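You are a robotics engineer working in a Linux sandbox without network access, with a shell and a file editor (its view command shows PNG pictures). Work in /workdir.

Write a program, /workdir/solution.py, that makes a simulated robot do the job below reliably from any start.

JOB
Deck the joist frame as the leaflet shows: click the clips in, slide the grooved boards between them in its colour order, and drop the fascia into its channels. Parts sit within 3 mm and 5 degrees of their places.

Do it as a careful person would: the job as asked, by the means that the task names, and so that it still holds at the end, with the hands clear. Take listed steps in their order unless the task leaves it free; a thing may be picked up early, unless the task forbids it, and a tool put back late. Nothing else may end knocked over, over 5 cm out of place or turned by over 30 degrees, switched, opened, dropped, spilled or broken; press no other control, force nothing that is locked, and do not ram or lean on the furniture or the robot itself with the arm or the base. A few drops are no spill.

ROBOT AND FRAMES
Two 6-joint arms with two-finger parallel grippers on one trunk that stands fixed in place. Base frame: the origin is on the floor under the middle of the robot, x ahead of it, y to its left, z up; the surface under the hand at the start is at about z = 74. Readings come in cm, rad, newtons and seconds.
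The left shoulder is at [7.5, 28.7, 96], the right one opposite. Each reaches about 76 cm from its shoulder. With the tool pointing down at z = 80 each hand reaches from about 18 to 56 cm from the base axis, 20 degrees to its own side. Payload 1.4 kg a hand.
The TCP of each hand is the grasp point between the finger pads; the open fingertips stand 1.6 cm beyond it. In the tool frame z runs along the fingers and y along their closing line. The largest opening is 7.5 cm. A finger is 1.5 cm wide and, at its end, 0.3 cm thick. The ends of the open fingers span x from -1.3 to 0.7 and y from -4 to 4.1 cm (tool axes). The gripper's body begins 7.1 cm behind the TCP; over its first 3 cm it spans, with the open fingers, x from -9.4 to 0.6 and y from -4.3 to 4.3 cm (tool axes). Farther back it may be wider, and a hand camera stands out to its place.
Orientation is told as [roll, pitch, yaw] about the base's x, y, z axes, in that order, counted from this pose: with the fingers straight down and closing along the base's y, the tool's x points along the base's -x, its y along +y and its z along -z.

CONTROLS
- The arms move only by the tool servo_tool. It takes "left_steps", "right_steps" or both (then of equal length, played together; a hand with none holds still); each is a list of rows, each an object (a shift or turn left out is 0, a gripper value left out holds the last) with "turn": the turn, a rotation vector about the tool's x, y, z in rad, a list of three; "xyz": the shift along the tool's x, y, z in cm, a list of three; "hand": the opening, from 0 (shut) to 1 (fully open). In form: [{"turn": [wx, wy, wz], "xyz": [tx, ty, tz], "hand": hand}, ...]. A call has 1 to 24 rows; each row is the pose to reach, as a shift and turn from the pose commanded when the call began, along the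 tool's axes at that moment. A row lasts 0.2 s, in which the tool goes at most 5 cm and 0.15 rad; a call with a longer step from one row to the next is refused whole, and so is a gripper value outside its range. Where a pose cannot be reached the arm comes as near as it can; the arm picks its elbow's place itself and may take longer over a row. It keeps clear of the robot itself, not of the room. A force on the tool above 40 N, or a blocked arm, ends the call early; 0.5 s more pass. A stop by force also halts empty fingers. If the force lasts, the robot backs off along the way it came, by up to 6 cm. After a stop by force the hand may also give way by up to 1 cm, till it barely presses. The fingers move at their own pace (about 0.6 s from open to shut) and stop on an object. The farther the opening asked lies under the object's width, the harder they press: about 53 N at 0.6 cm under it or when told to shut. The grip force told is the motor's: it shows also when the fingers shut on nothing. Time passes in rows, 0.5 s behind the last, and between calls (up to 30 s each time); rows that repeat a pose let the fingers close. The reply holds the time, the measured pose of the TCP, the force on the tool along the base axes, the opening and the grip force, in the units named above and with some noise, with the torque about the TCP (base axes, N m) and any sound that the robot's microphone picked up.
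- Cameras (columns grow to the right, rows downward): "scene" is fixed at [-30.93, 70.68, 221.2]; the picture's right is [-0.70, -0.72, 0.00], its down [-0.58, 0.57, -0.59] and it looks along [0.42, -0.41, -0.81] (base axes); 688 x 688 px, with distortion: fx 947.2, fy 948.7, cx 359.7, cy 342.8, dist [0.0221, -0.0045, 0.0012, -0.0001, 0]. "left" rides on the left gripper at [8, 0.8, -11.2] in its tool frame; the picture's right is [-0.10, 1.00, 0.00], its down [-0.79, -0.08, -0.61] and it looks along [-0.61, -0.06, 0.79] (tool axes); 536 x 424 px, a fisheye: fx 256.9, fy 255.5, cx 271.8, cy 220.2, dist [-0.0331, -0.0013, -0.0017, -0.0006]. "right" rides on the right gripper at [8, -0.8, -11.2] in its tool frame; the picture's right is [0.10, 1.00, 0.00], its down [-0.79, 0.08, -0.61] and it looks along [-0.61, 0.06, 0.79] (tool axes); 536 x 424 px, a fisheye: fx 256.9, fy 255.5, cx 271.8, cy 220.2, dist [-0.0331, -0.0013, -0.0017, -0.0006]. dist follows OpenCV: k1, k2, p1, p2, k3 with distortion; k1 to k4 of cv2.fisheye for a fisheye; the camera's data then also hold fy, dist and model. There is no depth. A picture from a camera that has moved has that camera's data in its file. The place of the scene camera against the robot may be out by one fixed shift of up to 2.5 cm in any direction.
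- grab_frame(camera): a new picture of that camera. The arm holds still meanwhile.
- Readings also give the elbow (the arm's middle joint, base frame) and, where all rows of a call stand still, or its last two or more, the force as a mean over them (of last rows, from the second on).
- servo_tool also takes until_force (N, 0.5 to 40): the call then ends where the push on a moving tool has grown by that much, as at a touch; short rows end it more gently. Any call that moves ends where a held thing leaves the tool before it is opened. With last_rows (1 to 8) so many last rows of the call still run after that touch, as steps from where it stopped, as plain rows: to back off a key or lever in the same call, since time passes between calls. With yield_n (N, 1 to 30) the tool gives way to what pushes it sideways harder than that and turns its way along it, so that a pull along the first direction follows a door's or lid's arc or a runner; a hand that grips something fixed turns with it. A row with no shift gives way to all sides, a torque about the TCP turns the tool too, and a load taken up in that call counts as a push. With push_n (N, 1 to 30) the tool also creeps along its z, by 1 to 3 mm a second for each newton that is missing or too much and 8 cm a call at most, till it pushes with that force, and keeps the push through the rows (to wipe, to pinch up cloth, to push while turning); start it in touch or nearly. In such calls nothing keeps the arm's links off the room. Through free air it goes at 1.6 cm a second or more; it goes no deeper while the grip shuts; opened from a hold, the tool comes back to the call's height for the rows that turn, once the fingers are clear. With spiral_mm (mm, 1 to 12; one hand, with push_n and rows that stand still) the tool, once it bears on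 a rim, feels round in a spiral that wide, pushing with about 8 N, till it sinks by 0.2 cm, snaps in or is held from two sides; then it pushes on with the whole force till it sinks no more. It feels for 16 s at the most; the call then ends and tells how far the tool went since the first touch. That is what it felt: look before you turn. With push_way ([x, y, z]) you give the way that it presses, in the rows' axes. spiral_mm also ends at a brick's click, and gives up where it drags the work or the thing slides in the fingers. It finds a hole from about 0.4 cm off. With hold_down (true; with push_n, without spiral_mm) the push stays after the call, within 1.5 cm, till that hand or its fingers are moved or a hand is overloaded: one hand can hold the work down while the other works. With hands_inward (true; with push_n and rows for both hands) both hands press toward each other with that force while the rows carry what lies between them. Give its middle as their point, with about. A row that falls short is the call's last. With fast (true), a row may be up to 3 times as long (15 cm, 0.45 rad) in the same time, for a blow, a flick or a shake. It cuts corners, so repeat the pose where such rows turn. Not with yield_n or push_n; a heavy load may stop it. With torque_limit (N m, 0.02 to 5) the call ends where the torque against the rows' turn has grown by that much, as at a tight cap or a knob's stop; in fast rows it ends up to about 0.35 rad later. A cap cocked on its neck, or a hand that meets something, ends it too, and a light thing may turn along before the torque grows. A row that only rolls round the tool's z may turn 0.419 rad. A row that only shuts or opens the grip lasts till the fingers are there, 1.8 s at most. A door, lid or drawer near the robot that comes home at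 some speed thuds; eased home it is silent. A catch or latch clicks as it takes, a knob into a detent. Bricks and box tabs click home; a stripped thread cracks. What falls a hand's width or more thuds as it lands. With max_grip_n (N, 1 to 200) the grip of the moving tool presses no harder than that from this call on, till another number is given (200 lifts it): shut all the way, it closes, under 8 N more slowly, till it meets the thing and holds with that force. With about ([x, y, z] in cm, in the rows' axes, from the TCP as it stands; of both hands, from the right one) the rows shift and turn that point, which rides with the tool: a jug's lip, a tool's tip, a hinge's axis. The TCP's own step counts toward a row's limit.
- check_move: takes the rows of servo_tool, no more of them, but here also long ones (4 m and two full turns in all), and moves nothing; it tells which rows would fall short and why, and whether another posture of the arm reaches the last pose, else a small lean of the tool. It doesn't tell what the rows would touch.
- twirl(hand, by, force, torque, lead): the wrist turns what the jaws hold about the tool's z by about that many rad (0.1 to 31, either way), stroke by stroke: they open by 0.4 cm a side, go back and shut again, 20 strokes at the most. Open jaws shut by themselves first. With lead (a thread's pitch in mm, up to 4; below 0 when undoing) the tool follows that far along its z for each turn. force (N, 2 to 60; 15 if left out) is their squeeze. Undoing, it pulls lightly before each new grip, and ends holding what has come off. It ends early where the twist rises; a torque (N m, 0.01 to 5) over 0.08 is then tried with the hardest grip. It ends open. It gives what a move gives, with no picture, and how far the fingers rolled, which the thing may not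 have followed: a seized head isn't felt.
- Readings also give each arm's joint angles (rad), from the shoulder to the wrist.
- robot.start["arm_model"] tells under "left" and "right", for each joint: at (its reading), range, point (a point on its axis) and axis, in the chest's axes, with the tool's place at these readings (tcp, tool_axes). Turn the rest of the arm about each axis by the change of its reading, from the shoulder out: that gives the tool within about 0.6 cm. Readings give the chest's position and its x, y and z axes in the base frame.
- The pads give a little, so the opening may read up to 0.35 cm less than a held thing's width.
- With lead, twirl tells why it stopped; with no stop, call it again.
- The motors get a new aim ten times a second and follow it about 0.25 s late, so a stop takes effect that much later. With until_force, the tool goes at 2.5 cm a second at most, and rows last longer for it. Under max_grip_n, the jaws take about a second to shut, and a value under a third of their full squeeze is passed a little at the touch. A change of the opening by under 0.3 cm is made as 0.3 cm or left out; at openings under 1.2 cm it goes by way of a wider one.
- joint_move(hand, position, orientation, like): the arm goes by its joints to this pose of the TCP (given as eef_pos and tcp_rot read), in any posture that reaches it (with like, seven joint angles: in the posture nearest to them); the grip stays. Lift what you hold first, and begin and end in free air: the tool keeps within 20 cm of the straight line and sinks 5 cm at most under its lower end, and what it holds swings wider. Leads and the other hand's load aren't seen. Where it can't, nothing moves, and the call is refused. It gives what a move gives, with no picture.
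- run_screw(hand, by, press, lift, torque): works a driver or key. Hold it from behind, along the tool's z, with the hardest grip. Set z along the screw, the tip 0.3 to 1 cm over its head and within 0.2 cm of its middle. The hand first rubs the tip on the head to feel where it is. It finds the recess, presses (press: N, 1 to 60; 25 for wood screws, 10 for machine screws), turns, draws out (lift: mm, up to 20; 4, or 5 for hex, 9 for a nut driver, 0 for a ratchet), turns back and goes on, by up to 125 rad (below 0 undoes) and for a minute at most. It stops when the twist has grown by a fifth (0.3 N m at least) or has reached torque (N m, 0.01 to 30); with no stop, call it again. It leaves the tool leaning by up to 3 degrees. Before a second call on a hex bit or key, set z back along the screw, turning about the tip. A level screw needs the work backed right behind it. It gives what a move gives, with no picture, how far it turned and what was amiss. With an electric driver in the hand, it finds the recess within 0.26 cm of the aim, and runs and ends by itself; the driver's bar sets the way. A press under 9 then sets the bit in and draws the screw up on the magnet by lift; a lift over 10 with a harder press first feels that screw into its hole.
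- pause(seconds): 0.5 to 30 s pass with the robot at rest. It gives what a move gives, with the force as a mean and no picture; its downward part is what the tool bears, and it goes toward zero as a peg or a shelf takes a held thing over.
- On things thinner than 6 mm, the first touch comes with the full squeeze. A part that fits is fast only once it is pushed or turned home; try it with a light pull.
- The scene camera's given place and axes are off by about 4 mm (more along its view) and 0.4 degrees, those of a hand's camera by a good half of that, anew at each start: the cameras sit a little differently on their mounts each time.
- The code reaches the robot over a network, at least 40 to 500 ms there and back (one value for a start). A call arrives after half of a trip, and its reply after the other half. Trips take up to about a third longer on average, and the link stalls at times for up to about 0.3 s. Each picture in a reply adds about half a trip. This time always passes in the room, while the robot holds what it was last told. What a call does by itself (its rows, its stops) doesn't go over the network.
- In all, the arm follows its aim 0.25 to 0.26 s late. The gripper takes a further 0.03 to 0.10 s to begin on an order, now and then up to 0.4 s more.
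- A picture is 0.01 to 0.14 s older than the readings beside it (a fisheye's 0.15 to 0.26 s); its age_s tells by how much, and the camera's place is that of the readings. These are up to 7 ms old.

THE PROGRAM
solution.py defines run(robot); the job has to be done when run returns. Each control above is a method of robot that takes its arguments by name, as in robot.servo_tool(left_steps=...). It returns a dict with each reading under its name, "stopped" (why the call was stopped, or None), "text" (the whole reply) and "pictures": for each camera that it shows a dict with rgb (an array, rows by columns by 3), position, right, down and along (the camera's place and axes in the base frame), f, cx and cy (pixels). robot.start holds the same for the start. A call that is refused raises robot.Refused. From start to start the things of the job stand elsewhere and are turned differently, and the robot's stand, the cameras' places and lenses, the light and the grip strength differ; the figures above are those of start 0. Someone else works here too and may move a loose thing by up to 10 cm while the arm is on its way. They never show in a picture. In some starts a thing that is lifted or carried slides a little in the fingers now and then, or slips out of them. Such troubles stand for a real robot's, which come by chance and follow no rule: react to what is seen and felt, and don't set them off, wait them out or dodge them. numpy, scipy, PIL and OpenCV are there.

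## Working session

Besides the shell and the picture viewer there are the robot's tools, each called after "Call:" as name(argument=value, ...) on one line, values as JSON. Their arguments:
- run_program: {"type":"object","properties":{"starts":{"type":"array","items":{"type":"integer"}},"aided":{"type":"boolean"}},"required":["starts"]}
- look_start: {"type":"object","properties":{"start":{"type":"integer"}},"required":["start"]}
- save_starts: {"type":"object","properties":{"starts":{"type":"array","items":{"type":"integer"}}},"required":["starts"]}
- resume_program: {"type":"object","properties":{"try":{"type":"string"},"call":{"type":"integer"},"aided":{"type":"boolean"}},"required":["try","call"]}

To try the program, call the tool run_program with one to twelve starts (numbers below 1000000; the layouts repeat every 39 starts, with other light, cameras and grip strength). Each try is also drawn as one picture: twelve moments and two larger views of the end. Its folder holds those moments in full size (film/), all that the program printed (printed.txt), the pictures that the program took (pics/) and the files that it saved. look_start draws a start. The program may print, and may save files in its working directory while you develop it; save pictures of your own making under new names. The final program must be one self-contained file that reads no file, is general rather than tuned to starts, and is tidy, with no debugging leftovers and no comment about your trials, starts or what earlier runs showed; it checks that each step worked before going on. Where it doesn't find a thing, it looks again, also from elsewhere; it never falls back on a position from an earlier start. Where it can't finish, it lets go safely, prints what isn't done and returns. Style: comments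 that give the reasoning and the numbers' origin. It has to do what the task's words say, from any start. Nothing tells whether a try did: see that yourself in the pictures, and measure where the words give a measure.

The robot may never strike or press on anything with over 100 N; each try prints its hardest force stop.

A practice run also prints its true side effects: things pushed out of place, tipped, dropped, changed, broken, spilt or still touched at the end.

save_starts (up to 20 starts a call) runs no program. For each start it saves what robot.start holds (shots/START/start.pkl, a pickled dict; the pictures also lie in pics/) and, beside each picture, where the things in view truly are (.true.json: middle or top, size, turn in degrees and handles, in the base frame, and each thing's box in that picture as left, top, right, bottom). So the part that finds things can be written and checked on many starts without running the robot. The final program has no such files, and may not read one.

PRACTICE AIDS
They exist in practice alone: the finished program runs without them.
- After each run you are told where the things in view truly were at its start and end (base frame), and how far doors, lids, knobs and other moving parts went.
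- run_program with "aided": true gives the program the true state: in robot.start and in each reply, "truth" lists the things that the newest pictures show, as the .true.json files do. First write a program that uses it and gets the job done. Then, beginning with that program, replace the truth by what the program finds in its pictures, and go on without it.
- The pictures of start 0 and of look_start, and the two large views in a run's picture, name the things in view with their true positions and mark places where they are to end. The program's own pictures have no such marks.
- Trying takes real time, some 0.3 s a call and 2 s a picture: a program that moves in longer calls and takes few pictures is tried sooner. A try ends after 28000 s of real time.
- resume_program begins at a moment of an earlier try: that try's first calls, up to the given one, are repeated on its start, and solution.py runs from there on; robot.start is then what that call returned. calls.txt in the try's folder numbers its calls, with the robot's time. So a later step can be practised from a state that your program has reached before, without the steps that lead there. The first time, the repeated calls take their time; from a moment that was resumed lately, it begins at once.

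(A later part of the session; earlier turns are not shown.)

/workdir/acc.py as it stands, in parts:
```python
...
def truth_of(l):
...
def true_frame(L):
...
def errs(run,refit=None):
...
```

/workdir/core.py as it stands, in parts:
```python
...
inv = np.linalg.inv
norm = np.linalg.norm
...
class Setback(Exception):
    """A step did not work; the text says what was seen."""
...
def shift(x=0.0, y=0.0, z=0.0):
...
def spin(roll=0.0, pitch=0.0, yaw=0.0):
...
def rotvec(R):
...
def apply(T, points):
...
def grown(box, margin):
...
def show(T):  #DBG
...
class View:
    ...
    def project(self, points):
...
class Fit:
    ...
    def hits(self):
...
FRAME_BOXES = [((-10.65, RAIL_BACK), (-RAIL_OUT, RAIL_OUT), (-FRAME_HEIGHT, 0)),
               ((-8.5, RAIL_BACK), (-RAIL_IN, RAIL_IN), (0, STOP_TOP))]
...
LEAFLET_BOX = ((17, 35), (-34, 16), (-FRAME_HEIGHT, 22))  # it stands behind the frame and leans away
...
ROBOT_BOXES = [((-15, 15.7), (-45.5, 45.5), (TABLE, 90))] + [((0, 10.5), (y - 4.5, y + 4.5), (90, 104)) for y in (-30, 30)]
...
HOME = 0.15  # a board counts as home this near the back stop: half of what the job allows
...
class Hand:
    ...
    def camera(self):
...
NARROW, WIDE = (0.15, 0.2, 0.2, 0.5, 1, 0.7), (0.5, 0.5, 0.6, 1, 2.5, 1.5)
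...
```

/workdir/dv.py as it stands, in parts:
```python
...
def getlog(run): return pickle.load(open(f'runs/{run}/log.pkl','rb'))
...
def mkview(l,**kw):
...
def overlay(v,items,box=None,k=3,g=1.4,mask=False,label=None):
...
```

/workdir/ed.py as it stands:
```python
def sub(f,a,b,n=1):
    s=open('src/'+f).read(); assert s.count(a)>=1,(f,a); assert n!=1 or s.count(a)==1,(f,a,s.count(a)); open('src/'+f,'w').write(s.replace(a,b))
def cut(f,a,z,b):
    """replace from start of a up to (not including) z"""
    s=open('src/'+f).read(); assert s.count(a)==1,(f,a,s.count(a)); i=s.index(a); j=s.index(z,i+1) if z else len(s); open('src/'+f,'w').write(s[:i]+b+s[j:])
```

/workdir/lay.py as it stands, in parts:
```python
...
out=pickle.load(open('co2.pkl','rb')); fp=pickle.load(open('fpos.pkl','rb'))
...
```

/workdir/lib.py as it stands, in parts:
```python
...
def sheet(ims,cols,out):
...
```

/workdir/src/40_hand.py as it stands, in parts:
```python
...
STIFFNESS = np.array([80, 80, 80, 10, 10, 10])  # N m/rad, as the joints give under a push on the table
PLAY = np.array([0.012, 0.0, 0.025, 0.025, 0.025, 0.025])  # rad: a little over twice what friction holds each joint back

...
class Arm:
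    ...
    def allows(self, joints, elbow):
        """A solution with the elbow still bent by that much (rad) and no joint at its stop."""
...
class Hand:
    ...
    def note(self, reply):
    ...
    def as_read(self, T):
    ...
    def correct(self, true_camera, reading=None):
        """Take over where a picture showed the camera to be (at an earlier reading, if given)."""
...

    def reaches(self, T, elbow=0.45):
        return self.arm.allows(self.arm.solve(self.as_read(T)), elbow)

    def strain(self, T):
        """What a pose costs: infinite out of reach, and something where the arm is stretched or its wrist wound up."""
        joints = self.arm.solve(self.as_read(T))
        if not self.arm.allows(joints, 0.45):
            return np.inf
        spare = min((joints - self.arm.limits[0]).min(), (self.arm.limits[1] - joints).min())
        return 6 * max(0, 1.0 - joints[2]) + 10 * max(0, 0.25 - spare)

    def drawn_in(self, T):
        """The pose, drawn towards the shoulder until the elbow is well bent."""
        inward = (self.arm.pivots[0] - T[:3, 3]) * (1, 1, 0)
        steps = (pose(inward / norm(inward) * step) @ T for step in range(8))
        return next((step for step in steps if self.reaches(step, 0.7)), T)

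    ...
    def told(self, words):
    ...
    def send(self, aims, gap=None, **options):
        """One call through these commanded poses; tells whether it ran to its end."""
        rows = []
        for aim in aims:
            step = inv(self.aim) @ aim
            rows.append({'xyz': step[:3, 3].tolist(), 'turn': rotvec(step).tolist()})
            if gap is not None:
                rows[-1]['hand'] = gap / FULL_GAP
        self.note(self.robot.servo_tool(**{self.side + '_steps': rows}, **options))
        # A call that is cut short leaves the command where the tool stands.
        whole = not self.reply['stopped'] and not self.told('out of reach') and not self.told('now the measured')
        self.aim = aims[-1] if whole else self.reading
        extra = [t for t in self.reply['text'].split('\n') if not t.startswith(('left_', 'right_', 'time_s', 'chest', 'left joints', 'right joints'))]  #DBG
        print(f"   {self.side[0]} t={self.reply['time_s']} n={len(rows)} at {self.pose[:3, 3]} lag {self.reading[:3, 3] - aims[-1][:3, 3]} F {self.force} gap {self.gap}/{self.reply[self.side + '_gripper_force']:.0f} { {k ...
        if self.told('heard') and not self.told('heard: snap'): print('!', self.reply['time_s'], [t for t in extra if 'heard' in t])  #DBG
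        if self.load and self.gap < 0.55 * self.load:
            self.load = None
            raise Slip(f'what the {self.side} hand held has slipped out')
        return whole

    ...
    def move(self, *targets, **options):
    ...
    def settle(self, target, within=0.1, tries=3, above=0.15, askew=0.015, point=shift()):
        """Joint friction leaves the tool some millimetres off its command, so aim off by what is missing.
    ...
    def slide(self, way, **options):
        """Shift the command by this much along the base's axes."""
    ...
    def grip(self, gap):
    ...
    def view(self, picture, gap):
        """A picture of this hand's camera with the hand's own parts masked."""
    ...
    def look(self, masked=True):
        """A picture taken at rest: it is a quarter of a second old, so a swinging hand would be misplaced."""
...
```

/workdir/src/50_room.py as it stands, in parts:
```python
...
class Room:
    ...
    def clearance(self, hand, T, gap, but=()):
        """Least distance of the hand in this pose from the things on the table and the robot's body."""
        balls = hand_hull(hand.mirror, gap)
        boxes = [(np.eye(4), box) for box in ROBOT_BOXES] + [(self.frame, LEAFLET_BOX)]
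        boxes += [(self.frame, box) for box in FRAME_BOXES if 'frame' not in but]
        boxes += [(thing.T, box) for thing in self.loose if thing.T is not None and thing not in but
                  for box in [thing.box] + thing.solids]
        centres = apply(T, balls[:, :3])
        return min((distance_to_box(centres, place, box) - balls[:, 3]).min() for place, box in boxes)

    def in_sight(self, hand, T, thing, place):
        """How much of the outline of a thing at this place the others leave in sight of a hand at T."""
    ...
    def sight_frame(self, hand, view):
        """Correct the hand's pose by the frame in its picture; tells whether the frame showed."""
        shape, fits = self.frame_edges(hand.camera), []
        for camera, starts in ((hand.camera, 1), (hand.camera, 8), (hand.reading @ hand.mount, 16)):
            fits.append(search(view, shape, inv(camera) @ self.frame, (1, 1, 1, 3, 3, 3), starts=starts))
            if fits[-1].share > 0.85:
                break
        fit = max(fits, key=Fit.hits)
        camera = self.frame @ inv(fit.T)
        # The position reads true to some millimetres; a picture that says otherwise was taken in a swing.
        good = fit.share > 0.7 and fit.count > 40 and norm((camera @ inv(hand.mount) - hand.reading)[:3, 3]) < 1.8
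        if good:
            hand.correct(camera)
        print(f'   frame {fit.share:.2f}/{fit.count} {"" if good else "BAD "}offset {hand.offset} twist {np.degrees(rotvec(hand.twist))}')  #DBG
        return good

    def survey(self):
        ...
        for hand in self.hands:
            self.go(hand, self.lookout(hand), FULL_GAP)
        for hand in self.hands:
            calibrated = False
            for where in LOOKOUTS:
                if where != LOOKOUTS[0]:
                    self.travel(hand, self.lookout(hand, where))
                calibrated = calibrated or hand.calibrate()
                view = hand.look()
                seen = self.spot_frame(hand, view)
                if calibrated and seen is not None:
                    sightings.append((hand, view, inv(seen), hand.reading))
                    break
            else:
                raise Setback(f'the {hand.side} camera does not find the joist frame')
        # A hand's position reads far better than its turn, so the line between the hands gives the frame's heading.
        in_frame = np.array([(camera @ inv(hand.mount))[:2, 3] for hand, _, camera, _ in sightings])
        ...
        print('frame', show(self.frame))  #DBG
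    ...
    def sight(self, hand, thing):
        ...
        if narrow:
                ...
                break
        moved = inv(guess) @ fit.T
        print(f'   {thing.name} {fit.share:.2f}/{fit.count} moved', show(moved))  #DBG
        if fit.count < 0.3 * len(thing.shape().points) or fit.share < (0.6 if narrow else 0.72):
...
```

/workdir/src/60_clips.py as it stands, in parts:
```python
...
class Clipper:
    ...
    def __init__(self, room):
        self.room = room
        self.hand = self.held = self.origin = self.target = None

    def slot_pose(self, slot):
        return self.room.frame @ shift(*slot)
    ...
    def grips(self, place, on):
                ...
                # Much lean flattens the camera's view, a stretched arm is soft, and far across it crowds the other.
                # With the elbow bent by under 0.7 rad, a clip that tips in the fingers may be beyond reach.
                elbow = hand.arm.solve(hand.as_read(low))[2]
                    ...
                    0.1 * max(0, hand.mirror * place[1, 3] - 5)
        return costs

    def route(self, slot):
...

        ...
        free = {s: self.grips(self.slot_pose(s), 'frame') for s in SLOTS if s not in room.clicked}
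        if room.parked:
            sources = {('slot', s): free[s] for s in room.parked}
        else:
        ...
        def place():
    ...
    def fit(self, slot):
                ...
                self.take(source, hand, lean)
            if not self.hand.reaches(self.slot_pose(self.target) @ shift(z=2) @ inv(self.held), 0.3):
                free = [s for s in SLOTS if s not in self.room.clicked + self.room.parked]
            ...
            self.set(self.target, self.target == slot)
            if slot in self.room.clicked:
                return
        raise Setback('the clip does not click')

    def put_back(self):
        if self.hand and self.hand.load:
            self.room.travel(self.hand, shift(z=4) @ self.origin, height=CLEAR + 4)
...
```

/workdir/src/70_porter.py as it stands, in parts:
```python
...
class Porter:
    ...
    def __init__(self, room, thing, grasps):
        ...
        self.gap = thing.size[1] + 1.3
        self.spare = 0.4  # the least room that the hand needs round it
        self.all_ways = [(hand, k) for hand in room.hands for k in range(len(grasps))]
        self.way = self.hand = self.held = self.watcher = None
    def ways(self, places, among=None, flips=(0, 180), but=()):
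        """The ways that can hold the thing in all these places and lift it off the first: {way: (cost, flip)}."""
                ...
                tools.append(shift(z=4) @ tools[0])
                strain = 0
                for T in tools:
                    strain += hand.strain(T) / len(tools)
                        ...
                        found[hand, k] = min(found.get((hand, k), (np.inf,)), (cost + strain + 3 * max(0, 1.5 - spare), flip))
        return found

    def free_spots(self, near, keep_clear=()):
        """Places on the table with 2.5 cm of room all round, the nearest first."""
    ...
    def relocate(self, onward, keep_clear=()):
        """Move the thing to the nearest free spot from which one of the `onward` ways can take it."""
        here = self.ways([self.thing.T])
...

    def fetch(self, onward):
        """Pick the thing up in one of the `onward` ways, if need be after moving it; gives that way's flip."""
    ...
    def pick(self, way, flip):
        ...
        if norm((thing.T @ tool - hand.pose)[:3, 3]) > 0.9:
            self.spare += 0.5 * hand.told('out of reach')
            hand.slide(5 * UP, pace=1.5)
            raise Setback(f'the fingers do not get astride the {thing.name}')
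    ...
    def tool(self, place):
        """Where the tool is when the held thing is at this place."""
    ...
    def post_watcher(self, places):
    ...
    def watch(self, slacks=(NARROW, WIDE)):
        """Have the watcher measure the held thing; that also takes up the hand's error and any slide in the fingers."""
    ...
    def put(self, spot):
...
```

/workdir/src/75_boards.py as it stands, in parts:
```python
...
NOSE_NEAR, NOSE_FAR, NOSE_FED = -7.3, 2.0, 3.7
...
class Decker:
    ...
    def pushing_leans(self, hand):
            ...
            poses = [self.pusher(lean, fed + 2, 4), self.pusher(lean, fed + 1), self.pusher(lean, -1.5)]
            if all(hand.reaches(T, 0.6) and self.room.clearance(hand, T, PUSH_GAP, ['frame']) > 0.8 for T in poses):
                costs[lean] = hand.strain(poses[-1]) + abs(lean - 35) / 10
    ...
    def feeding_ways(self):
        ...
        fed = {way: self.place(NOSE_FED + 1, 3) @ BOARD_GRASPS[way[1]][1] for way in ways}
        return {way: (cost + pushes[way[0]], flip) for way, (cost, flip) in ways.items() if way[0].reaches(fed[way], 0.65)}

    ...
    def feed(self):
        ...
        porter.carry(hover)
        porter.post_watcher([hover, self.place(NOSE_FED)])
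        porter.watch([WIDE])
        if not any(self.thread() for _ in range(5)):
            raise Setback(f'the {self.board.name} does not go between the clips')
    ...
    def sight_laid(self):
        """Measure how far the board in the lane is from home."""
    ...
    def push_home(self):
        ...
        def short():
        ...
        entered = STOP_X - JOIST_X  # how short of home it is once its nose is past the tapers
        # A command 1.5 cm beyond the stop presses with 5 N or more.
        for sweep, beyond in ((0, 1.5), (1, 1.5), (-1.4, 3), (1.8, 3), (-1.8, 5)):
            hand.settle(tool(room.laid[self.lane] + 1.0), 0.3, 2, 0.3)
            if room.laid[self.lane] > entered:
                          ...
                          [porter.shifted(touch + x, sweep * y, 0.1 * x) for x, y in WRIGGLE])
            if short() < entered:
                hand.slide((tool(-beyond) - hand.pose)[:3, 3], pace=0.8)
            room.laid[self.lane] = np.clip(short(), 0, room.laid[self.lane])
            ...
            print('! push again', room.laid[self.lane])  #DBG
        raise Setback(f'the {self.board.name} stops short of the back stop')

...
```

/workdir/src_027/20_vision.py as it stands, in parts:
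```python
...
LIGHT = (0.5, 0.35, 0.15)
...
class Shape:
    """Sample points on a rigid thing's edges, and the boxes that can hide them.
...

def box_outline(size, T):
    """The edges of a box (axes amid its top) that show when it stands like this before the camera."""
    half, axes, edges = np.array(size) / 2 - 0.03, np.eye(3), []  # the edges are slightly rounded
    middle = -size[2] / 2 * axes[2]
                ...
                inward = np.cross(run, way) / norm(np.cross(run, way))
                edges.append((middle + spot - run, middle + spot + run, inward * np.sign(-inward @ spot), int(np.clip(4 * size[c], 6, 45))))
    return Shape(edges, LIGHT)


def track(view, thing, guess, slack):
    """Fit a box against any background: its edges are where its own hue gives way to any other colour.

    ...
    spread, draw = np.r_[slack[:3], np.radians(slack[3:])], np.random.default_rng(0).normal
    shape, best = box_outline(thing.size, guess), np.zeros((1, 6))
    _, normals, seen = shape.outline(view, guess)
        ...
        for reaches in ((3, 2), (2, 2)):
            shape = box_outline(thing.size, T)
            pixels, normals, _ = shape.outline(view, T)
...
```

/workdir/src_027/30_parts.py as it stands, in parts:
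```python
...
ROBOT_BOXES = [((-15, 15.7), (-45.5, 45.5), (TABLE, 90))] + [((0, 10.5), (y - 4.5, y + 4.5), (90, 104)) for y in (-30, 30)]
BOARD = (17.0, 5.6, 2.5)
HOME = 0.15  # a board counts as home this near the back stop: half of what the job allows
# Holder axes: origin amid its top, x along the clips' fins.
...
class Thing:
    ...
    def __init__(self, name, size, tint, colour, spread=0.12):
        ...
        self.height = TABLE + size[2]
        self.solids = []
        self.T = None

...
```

```bash
cd /workdir && python - <<'E'
from ed import *
sub('20_vision.py','''def box_outline(size, T):
    """The edges of a box (axes amid its top) that show when it stands like this before the camera."""
''','''def box_outline(size, T, groove=()):
    """The edges of a box (axes amid its top) that show when it stands like this before the camera.

    `groove` holds the heights between which one runs along either side.
    """
''')
sub('20_vision.py','''int(np.clip(4 * size[c], 6, 45))))
    return Shape(edges, LIGHT)
''','''int(np.clip(4 * size[c], 6, 45))))
    if (abs(eye[1]) - half[1]) * size[2] / (eye @ eye) > 0.03:
        side, end = np.sign(eye[1]) * half[1], half[0] - 0.15
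        edges += [((-end, side, z), (end, side, z), (0, 0, lip), 25) for z, lip in zip(groove, (-1, 1))]
    return Shape(edges, LIGHT)
''')
sub('20_vision.py',"shape, best = box_outline(thing.size, guess), np","shape, best = box_outline(thing.size, guess, thing.groove), np")
sub('20_vision.py',"shape = box_outline(thing.size, T)","shape = box_outline(thing.size, T, thing.groove)")
sub('30_parts.py',"        self.solids = []\n","        self.groove = GROOVE if size == BOARD else ()\n        self.solids = []\n")
sub('30_parts.py',"BOARD = (17.0, 5.6, 2.5)\n","BOARD, GROOVE = (17.0, 5.6, 2.5), (-1.57, -0.82)  # the grooves' heights count from the board's top\n")
E
./build.sh x8.py; cat > acc2.py <<'E'
from acc import *
def refit(l):
    v=mkview(l); v.blocks=l['blocks']; return track(v,names[l['name']],inv(l['camera'])@l['guess'],l['slack']).T
for run in sys.argv[1:]:
    import acc; L=getlog(run); k=[i for i,l in enumerate(L) if 'blocks' in l and l['name']!='fascia']
    seen={}
    for i in k:
        seen[L[i]['name']]=seen.get(L[i]['name'],0)+1
        if seen[L[i]['name']]>9: del L[i]['blocks']
    for l in L:
        if l.get('name')=='fascia': l.pop('blocks',0)
    acc.getlog=lambda r:L
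    E=errs(run,refit)
    for name in dict.fromkeys(e[1] for e in E):
        e=[x for x in E if x[1]==name]; d=np.array([x[3] for x in e])
        print(run[4:],name[:5],e[0][2][0],len(e),'first',d[0],'med',np.median(d,0),'last',d[-1],'max',np.abs(d).max(0))
E
python acc2.py 030_start{0,1,7,11,15,22,26,37} | sed -e 's/ \+/ /g'
```

```text
start0 grey r 7 first [ 0.07 0.11 -0.04] med [ 0.01 -0.06 0.08] last [-0.04 -0.05 0.06] max [0.11 0.16 0.22]
start0 beige r 9 first [ 0.07 0.14 -0.04] med [ 0.11 -0.01 -0.04] last [-0.02 -0.07 0.09] max [0.15 0.18 0.12]
start0 red b r 6 first [ 0.14 0.25 -0.16] med [-0. 0.05 -0.06] last [-0.12 -0.06 -0. ] max [0.14 0.29 0.16]
start1 grey r 6 first [ 0.01 0.06 -0.01] med [ 0.05 -0.11 0.06] last [-0.77 -0.13 0.06] max [0.77 0.15 0.14]
start1 beige r 8 first [ 0.18 0.12 -0.05] med [ 0.15 -0.05 0.12] last [ 0.16 -0.01 0.12] max [0.18 0.21 0.19]
start1 red b r 8 first [ 0.17 0.37 -0.38] med [ 0.15 0.09 -0.21] last [ 0.03 -0.08 -0.02] max [0.24 0.37 0.38]
start7 grey r 8 first [0.03 0. 0.03] med [ 0.01 -0.05 0.02] last [ 0.02 -0.08 0. ] max [0.15 0.27 0.27]
start7 beige r 9 first [ 0.03 -0.04 0.09] med [-0.1 -0.1 0.07] last [-0.33 -0.11 0.07] max [0.36 0.2 0.16]
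start11 grey r 6 first [0.07 0.07 0.07] med [-0.01 -0. 0.03] last [-0.06 -0.07 0.01] max [0.11 0.16 0.16]
start11 beige r 6 first [ 0.17 0.11 -0.02] med [ 0.08 -0.06 -0.01] last [-0.07 -0.1 0.01] max [0.17 0.16 0.16]
start11 red b r 6 first [ 0.05 0.5 -0.45] med [ 0.12 0.18 -0.22] last [0.16 0.01 0.04] max [0.16 0.5 0.45]
start15 grey r 7 first [ 0.03 -0.12 0.23] med [-0.02 -0.1 0.18] last [ 0.02 0.01 -0.02] max [1.07 0.57 0.59]
start15 beige r 9 first [ 0.05 -0.02 0.1 ] med [-0.07 -0.09 0.06] last [-0.35 -0.12 0.06] max [0.35 0.47 0.58]
start22 grey r 7 first [ 0.05 -0.06 0.13] med [ 0.05 -0.03 0.06] last [ 0.12 -0.02 0.06] max [0.67 0.81 0.87]
start22 beige r 6 first [ 0.03 -0.05 0.09] med [ 0.01 -0.08 0.06] last [-0.11 -0.11 -0.02] max [0.11 0.16 0.11]
start26 grey r 8 first [-0.02 0.05 -0.01] med [-0.01 -0.09 0.1 ] last [ 0.05 -0.08 0.07] max [0.1 0.48 0.45]
start26 beige r 7 first [0.07 0.01 0.14] med [ 0.03 -0.04 0.04] last [ 0.01 -0. -0. ] max [0.09 0.07 0.14]
start26 red b r 8 first [ 0.09 0.37 -0.29] med [ 0.01 0.03 -0.03] last [ 0.03 -0.1 -0.02] max [0.1 0.37 0.29]
start37 grey r 9 first [ 0.03 0.09 -0.01] med [ 1.43 2.14 -1.61] last [ 2.61 2.51 -3.05] max [2.79 2.69 3.27]
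```

```bash
cd /workdir && cat > acc3.py <<'E'
from acc import *
ims=[]
for run in sys.argv[1:]:
    L=getlog(run); F=true_frame(L); seen={}
    for i,l in enumerate(L):
        if 'blocks' not in l or not truth_of(l): continue
        seen[l['name']]=seen.get(l['name'],0)+1
        if seen[l['name']]>9 or l['name']!='grey board': continue
        s=l['slack']; slacks=[(0.4,*s[1:]),s] if s[0]==2 else [NARROW,WIDE]
        v=mkview(l); v.blocks=l['blocks']; out=[]; bad=False
        for s in slacks:
            f=track(v,names[l['name']],inv(l['camera'])@l['guess'],s)
            e=apply(inv(l['frame'])@l['camera']@f.T,(0,0,-l['size'][2]/2))-(truth_of(l)['centre']-F); bad|=np.abs(e).max()>0.4
            out.append(f'{f.share:.2f}/{f.count} {f.hits():.0f} {e}')
            if np.abs(e).max()>0.4:
                sh=box_outline(l['size'],f.T,GROOVE); px=v.project(apply(f.T,sh.points)); c=np.clip((px.min(0)+px.max(0))/2,(110,80),(426,344))
                ims.append(overlay(v,[(sh,f.T)],(c[0]-110,c[1]-80,c[0]+110,c[1]+80),3.5,label=run[4:]+f':{i}'))
        if bad: print(run,i,'guess err',apply(inv(l['frame'])@l['guess'],(0,0,-1.25))-(truth_of(l)['centre']-F),' | '.join(out))
if ims: sheet(ims[:6],2,'v/a.png')
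E
python acc3.py 030_start{0,1,7,11,15,22,26} | sed -e 's/ \+/ /g'
```

```text
030_start1 85 guess err [-0.03 -0.1 0.05] 0.90/166 149 [-0. -0.12 0.06] | 0.70/169 119 [-0.77 -0.13 0.06]
030_start15 58 guess err [ 0.08 -0.12 0.24] 0.84/143 120 [-0.09 -0.18 0.29] | 0.81/146 118 [-0.03 -0.3 0.41]
030_start15 61 guess err [ 0.01 -0.01 0.06] 0.84/154 129 [-0.08 -0.1 0.07] | 0.75/118 88 [ 1.07 -0.57 0.59]
030_start22 52 guess err [ 0.06 -0.11 0.07] 0.83/144 120 [ 0.05 -0.19 0.15] | 0.77/115 88 [ 0.67 0.81 -0.87]
030_start26 63 guess err [-0.01 0.01 0.08] 0.83/144 120 [ 0.02 0.07 -0.05] | 0.79/150 118 [-0.03 -0.48 0.45]
```

View /workdir/v/a.png

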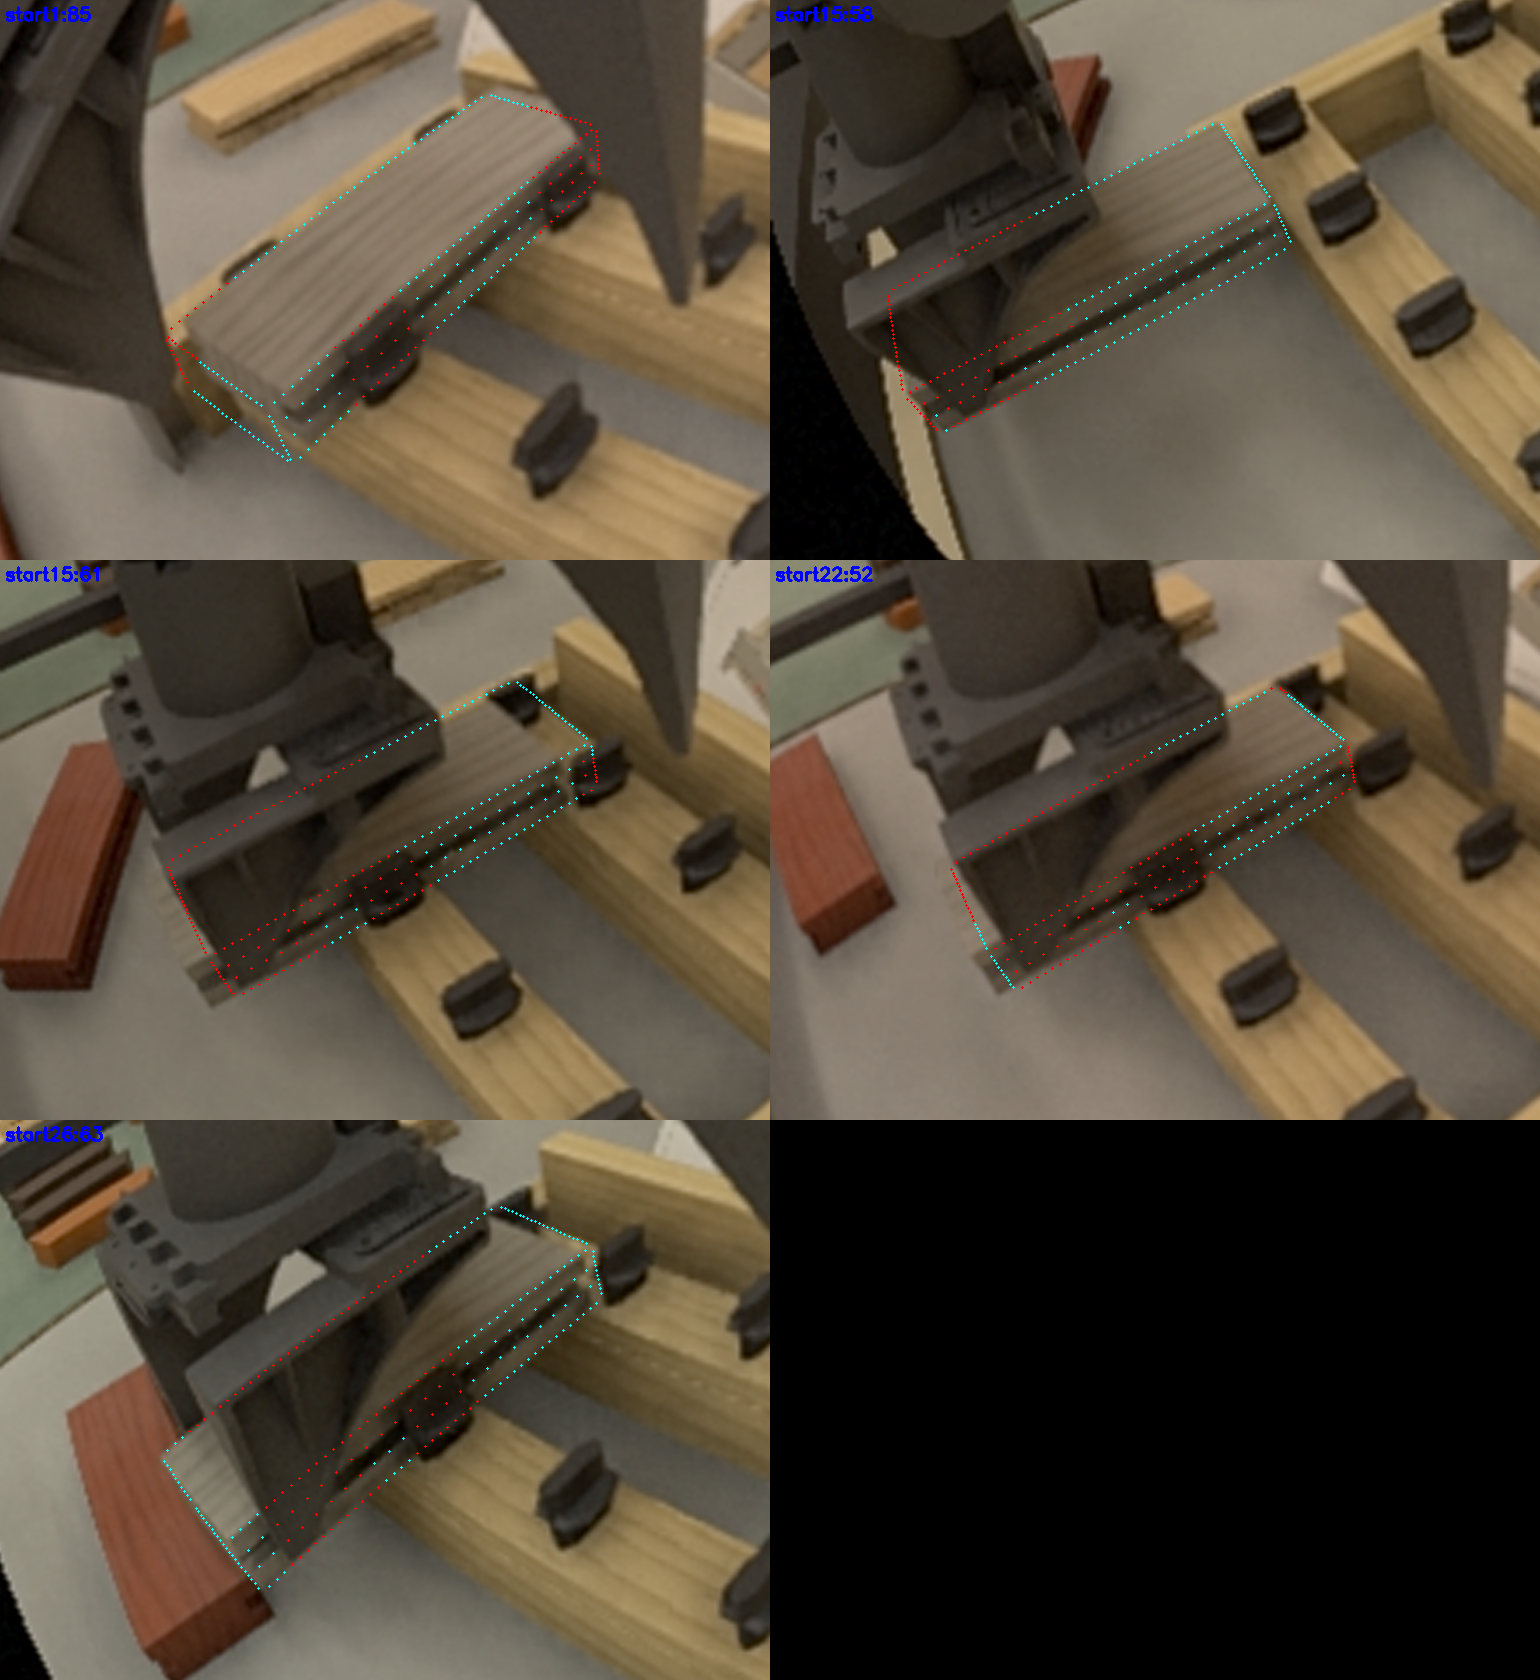

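```bash
cd /workdir && python - <<'E'
from ed import *
# reach margins
sub('40_hand.py',"PLAY = np.array(","ELBOW = 0.6  # rad. The arm is straight at 0.25; bent this far it has 0.8 cm of reach to spare, at 0.9 rad 2.8 cm.\nPLAY = np.array(")
sub('40_hand.py',"def reaches(self, T, elbow=0.45):","def reaches(self, T, elbow=ELBOW):")
sub('40_hand.py',"if not self.arm.allows(joints, 0.45):","if not self.arm.allows(joints, ELBOW):")
sub('40_hand.py',"return 6 * max(0, 1.0 - joints[2]) + 10","return 5 * max(0, 1.1 - joints[2]) + 25 * max(0, 0.85 - joints[2]) + 10")
sub('40_hand.py',"self.reaches(step, 0.7)","self.reaches(step, 0.75)")
cut('60_clips.py',"                # With the elbow bent by under","        return costs",'''                costs[hand, lean] = abs(lean - 28) / 10 + hand.strain(low) + 0.1 * max(0, hand.mirror * place[1, 3] - 5)
''')
sub('60_clips.py',"inv(self.held), 0.3):","inv(self.held), 0.5):")
sub('60_clips.py',"        self.hand = self.held = self.origin = self.target = None\n","        self.hand = self.held = self.origin = self.target = None\n        self.failures = []  # (hand, slot) for each clip that did not click\n")
sub('60_clips.py',"        if room.parked:\n","        for hand, spot in self.failures:\n            free[spot] = {grip: cost + 4 * (grip[0] is hand) for grip, cost in free.get(spot, {}).items()}\n        if room.parked:\n")
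sub('60_clips.py',"            if slot in self.room.clicked:\n                return\n","            if slot in self.room.clicked:\n                self.failures = []\n                return\n            if self.target == slot:\n                self.failures.append((self.hand, slot))\n")
sub('60_clips.py',"free.get(spot, {}).items()","free[spot].items()")
sub('75_boards.py',"hand.reaches(T, 0.6) and","hand.reaches(T, 0.7) and")
sub('75_boards.py',"reaches(fed[way], 0.65)","reaches(fed[way], 0.7)")
# frame sighting
cut('50_room.py',"        camera = self.frame @ inv(fit.T)\n        # The position","        print(f'   frame {",'''        good = fit.share > 0.7 and fit.count > 40
        if good:
            hand.correct(self.frame @ inv(fit.T))
''')
sub('40_hand.py',"        if self.load and self.gap < 0.55","        if self.told('out of reach'):  # the arm is still swinging from its sudden halt\n            reply, self.reply = self.reply, None\n            self.note({**self.robot.pause(seconds=1.0), 'text': reply['text'], 'stopped': reply['stopped']})\n            self.aim = self.reading\n        if self.load and self.gap < 0.55")
sub('40_hand.py',"            reply, self.reply = self.reply, None\n            self.note({**self.robot.pause(seconds=1.0), 'text': reply['text'], 'stopped': reply['stopped']})","            self.note({**self.robot.pause(seconds=1.0), 'text': self.reply['text'], 'stopped': self.reply['stopped']})")
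# clearance from the robot in its own terms
cut('50_room.py',"        boxes = [(np.eye(4), box) for box in ROBOT_BOXES]","        boxes += [(self.frame, box) for box in FRAME_BOXES",'''        # The robot judges its distance from itself by the readings.
        boxes = [(T @ inv(hand.as_read(T)), box) for box in ROBOT_BOXES] + [(self.frame, LEAFLET_BOX)]
''')
# second opinion on a board
sub('50_room.py',"        moved = inv(guess) @ fit.T\n","        if thing.groove and 0.5 < fit.share < 0.8:  # its grain can drown the faint edges of the grey one\n            second = track(view, thing, fit.T, (0.3, 0.3, 0.3, 1, 1, 1.5))\n            fit = second if second.share > 0.78 else fit\n        moved = inv(guess) @ fit.T\n")
# porter
sub('70_porter.py',"        self.spare = 0.4  # the least room that the hand needs round it\n","        self.barred = []  # (hand, tool pose) that the arm fell short of\n")
cut('70_porter.py',"                strain = 0\n","        return found",'''                if any(other is hand and norm((T - tools[0])[:3, 3]) < 3 and norm(rotvec(inv(T) @ tools[0])) < 0.3
                       for other, T in self.barred):
                    continue
                strain = 0
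                for T in tools:
                    strain += hand.strain(T) / len(tools)
                    if strain == np.inf:
                        break
                else:
                    spare = min(self.room.clearance(hand, T, self.gap, (self.thing, *but)) for T in tools)
                    if spare > 0.4 and (but or self.room.in_sight(hand, shift(z=3) @ tools[0], self.thing, places[0]) > 0.6):
                        found[hand, k] = min(found.get((hand, k), (np.inf,)), (cost + strain + 3 * max(0, 2 - spare), flip))
''')
cut('70_porter.py','        """Move the thing to the nearest free spot',"    def fetch(",'''        """Move the thing to a free spot nearby from which one of the `onward` ways can take it with ease."""
        here, options = self.ways([self.thing.T]), []
        for spot in self.free_spots(self.thing.T, keep_clear) if here else []:
            extra = 0.15 * norm((spot - self.thing.T)[:2, 3])
            if len(options) > 300 or (options and extra > min(option[0] for option in options) - 1):
                break
            after = [cost + onward[way][0] - min(onward.values())[0] for way, (cost, _) in self.ways([spot], onward).items()]
            for way, (cost, flip) in self.ways([spot], here).items() if after else ():
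                options.append((extra + min(after) + cost + here[way][0] - min(here.values())[0], way, spot @ spin(yaw=flip)))
        if not options:
            raise Setback(f'no hand can move the {self.thing.name} to a better place')
        cost, way, spot = min(options, key=lambda option: option[0])
        print('RELOCATE', self.thing.name, way[0].side, way[1], cost, show(inv(self.room.frame) @ spot))  #DBG
        self.pick(way, here[way][1])
        self.put(spot)

''')
sub('70_porter.py',"        cost, way, spot = min(options","        _, way, spot = min(options")
sub('70_porter.py',"way[1], cost, show(inv","way[1], _, show(inv")
sub('70_porter.py',"            self.spare += 0.5 * hand.told('out of reach')\n","            if hand.told('out of reach'):\n                self.barred.append((hand, thing.T @ tool))\n")
# boards
sub('75_boards.py',"        porter.post_watcher([hover, self.place(NOSE_FED)])\n        porter.watch([WIDE])\n",'''        view = hand.look()
        view.blocks = [(inv(hand.mount) @ porter.held, [grown(self.board.box, 0.5)])]
        room.sight_frame(hand, view)
        porter.post_watcher([hover, self.place(NOSE_FED)])
        porter.watch()
''')
cut('75_boards.py',"        # A command 1.5 cm beyond the stop","            hand.settle(tool(room.laid",'''        # A command 1.5 cm beyond the stop presses with about 4 N. Wood against wood, the watcher may be 4 mm out;
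        # a board that looks that near even after a push twice as hard is home as well.
        beyond, near_enough = 1.5, HOME
        for sweep in (0, 1, -1.4, 1.8, -1.8):
''')
cut('75_boards.py',"            if short() < entered:\n","        raise Setback(f'the {self.board.name} stops short",'''            through = short() < entered
            if through:
                hand.slide((tool(-beyond) - hand.pose)[:3, 3], pace=0.8)
            room.laid[self.lane] = np.clip(short(), 0, room.laid[self.lane])
            hand.move(tool(room.laid[self.lane] + 1.0), tool(room.laid[self.lane] + 2, 4), pace=3, rest=2)
            self.sight_laid()
            if room.laid[self.lane] < near_enough:
                room.laid[self.lane] = 0
                return
            print('! push again', room.laid[self.lane])  #DBG
            if through:
                beyond, near_enough = 3, 0.55
''')
sub('75_boards.py',"            if room.laid[self.lane] < near_enough:","            if through and room.laid[self.lane] < near_enough:")
E
./build.sh x8.py; (python plan2.py $(seq 0 38) > plan2.out 2>&1 &); timeout 570 python plan.py > plan.out 2>&1; cat plan.out; grep -v "r30 r30 r30 r30 r30 r30" plan2.out
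```

```text
0 [53.3  5. ] F: r15/3 ->[-21. -27.]@90 | l25/5 ->[ 3. 21.]@0 l10/2 | l10/2 | l10/2 | F r20/4 6s
1 [53.3  5. ] F: r15/3 ->[-18. -24.]@120 | l10/2 | l25/5 ->[ 3. 30.]@0 l10/2 | l10/2 | F r20/4 8s
2 [48.3  0. ] F: r15/3 ->[-21. -27.]@90 | l0/0 | l0/0 | l5/1 | F r15/3 2s
3 [43.3  5. ] | l0/0 | l0/0 | l0/0 | F r15/3 1s
4 [53.3 10. ] F: r15/3 ->[-24. -27.]@90 | l10/2 | l15/3 | l10/2 | F l20/4 5s
5 [43.3 10. ] F: r15/3 ->[-18. -27.]@90 | l0/0 | l0/0 | l0/0 | F r15/3 2s
6 [43.3  0. ] | l0/0 | l0/0 | l0/0 | F r15/3 1s
7 [53.3 10. ] F: r15/3 ->[-18. -24.]@120 | l15/3 | l10/2 | l10/2 | F l20/4 4s
8 [53.3  5. ] F: r15/3 ->[-18. -27.]@90 | l10/2 | l10/2 | l10/2 | F r20/4 6s
9 [48.3 15. ] F: r15/3 ->[-18. -27.]@90 | l0/0 | l0/0 | l0/0 | F l15/3 2s
10 [58.3  5. ] | l20/4 | l20/4 | l20/4 | F r35/7 2s
11 [58.3 -5. ] | l20/4 | l25/5 | l40/8 | F r15/3 2s
12 [53.3  5. ] | l25/5 ->[ 3. 21.]@0 l10/2 | l10/2 | l10/2 | F r20/4 2s
13 [48.3  5. ] | l0/0 | l5/1 | l0/0 | F r15/3 1s
14 [43.3  5. ] F: r20/4 ->[-18. -24.]@120 | l0/0 | l0/0 | l0/0 | F r15/3 4s
15 [43.3 -5. ] F: r15/3 ->[-21. -27.]@90 | l0/0 | l0/0 | r0/0 | F r15/3 3s
16 [53.3 -5. ] | l25/5 ->[ 3. 24.]@0 l10/2 | l15/3 | r10/2 | F r15/3 2s
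17 [53.3  0. ] F: r15/3 ->[-24. -27.]@90 | l15/3 | l15/3 | l15/3 | F r15/3 2s
18 [53.3  0. ] | l10/2 | l15/3 | l15/3 | F r15/3 1s
19 [53.3  5. ] | l10/2 | l10/2 | l10/2 | F r20/4 2s
20 [43.3  5. ] F: r15/3 ->[-18. -27.]@90 | l0/0 | l0/0 | l0/0 | F r15/3 2s
21 [48.3 -5. ] F: r15/3 ->[-15. -24.]@-60 | l0/0 | l5/1 | l20/4 ->[-18.  18.]@-90 r0/0 | F r15/3 7s
22 [43.3  0. ] | l0/0 | l0/0 | r25/5 ->[-18.  24.]@90 l0/0 | F r15/3 7s
23 [43.3  5. ] | l0/0 | l0/0 | l0/0 | F r15/3 1s
24 [43.3  0. ] F: r15/3 ->[-18. -27.]@90 | l0/0 | l0/0 | l0/0 | F r15/3 2s
25 [53.3  0. ] F: r15/3 ->[-18. -24.]@-60 | l10/2 | l10/2 | l15/3 | F r15/3 3s
26 [48.3 15. ] F: l15/3 ->[-21. -27.]@-90 | l0/0 | l20/4 ->[ 3. 33.]@0 l0/0 | l0/0 | F l15/3 6s
27 [53.3  5. ] F: r15/3 ->[-18. -24.]@120 | l10/2 | l10/2 | l10/2 | F r20/4 4s
28 [48.3 -5. ] | l0/0 | l0/0 | r5/1 | F r15/3 1s
29 [43.3 10. ] | l0/0 | l0/0 | l0/0 | F l15/3 1s
30 [43.3 10. ] | l0/0 | l0/0 | l0/0 | F r15/3 1s
31 [43.3 10. ] F: l15/3 ->[-18. -24.]@-60 | l0/0 | l0/0 | l0/0 | F l15/3 2s
32 [53.3  0. ] | l10/2 | l25/5 ->[ 3. 27.]@30 l10/2 | l15/3 | F r15/3 3s
33 [53.3  5. ] F: r15/3 ->[-21. -27.]@90 | l10/2 | l10/2 | l10/2 | F r20/4 7s
34 [48.3 10. ] F: r15/3 ->[-24. -27.]@90 | l0/0 | l20/4 ->[ 3. 33.]@0 l0/0 | l0/0 | F l15/3 9s
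35 [43.3  0. ] | l0/0 | l0/0 | r0/0 | F r15/3 1s
36 [43.3 -5. ] F: r10/2 ->[-18. -24.]@-60 | l0/0 | l0/0 | l20/4 ->[-18.  21.]@-90 r0/0 | F r10/2 8s
37 [43.3 15. ] | l0/0 | l0/0 | l0/0 | F l15/3 1s
38 [53.3  0. ] F: r15/3 ->[-18. -24.]@-60 | l10/2 | l10/2 | r10/2 | F r15/3 3s
0 [53.3  5. ] r30> l30 r30> l30 r35> r40 r35 r30> l30 r30 r30 r25 5s
1 [53.3  5. ] r30> l30 r50 r35> r40 r35 r30> l30 r35 r30 r30 6s
4 no holder
5 [43.3 10. ] l30 l30 r30 r30 l35 r30 r30 r30 4s
7 [53.3 10. ] r30> l30 r30> l30 r50 r40 r30> l30 r30> l30 r30 r30 7s
8 [53.3  5. ] r30> l30 r30> l30 r40 r35 r30> l30 r35 r30 r30 5s
9 [48.3 15. ] r35> l30 r35> l30 r50 r35 r30> l30 r30> l30 r30 r30 7s
10 [58.3  5. ] r30> l40 r30> l40 r30> l45 r45 r30> l30 r30> l30 r30 r30 7s
11 no holder
12 [53.3  5. ] r30> l30 r30> l30 r30> r40 r30 r30> l30 r25> l30 r20 r15 6s
13 [48.3  5. ] l35 r45 r30 r30 r40 r30 r30 r30 4s
17 [53.3  0. ] r30> l30 r45 r35 r30 r35 r30 r30 r30 6s
18 no holder
19 no holder
20 [43.3  5. ] l25 r30 r30 r30 r30 r25 r25 r20 3s
25 [53.3  0. ] r30> l30 r45 r35 r30 r35 r30 r30 r30 7s
26 [48.3 15. ] l30 l30 l30 l30 l25 l30 r30 r20 5s
27 [53.3  5. ] r30> l30 r30> l30 r40 r35 r30> l30 r35 r30 r30 6s
```

```bash
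cd /workdir && wc -l src/*.py && tail -n 15 plan2.out | cut -c1-200 && cat build.sh && cat x8.py && ls runs 2>/dev/null | tail -3; ls
```

```text
    97 src/10_geom.py
   342 src/20_vision.py
   158 src/30_parts.py
   279 src/40_hand.py
   258 src/50_room.py
   191 src/60_clips.py
    83 src/65_watch.py
   176 src/70_porter.py
   207 src/75_boards.py
    98 src/80_fascia.py
    35 src/85_job.py
    37 src/89_dev.py
  1961 total
19 no holder
20 [43.3  5. ] l25 r30 r30 r30 r30 r25 r25 r20 3s
21 [48.3 -5. ] r35 r30 r30 r30 r30 r30 r30 r30 5s
22 [43.3  0. ] r35 r30 r30 r30 r30 r30 r30 r30 5s
23 [43.3  5. ] r30> l30 r35 r30 r30 r30 r30 r30 r30 4s
24 [43.3  0. ] r35 r30 r30 r30 r30 r30 r30 r30 4s
25 [53.3  0. ] r30> l30 r45 r35 r30 r35 r30 r30 r30 7s
26 [48.3 15. ] l30 l30 l30 l30 l25 l30 r30 r20 5s
27 [53.3  5. ] r30> l30 r30> l30 r40 r35 r30> l30 r35 r30 r30 6s
28 [48.3 -5. ] r35 r30 r30 r30 r30 r30 r30 r30 6s
29 [43.3 10. ] l30 r45 r30 r30 r30> l30 r30 r30 r30 6s
30 [43.3 10. ] l30 l30 r30 r30 r30> l30 r30 r30 r30 5s
31 [43.3 10. ] l35 r45 r30 r30 r30> l30 r30 r30 r30 5s
32 [53.3  0. ] r30> l30 r45 r35 r30 r35 r30 r30 r30 6s
33 [53.3  5. ] r30> l30 r50 r35> r40 r30 r30> l30 r30 r30 r30 6s
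#!/bin/bash
# usage: build.sh [experiment.py]   (debug build)
cd /workdir; cat src/[0-9]*.py > core.py; cp core.py solution.py
if [ -n "$1" ]; then cat $1 >> solution.py; fi
python -c "import ast;ast.parse(open('solution.py').read())"
def run(robot): dev_run(robot,work)
030_start37
030_start7
030_start9
acc.py
acc2.py
acc3.py
ba.pkl
ba.py
base0.py
build.sh
ch.py
cl.py
co.pkl
co.py
co2.pkl
co2.py
co3.py
co4.py
core.py
ctx.sh
distr.py
dv.py
ed.py
edge.py
f0.py
f1.py
f2.py
f3.py
fing.py
fing2.py
fpos.pkl
g1.py
g2.py
g3.py
g4.py
hull.py
k1.py
k2.py
kin.py
last.sh
lay.py
lib.py
m0.py
pf.py
pics
plan.out
plan.py
plan2.out
plan2.py
q1.py
q10.py
q11.py
q12.py
q2.py
q3.py
q4.py
q5.py
q6.py
q7.py
q8.py
q9.py
r1.py
re1.py
runs
shots
solution.py
src
src_027
st.py
start0
t1.py
t2.py
t3.py
t4.py
t5.py
tr.py
v
vw.py
w1.py
w2.py
white.pkl
x10.py
x3.py
x4.py
x5.py
x6.py
x7.py
x8.py
x9.py
```

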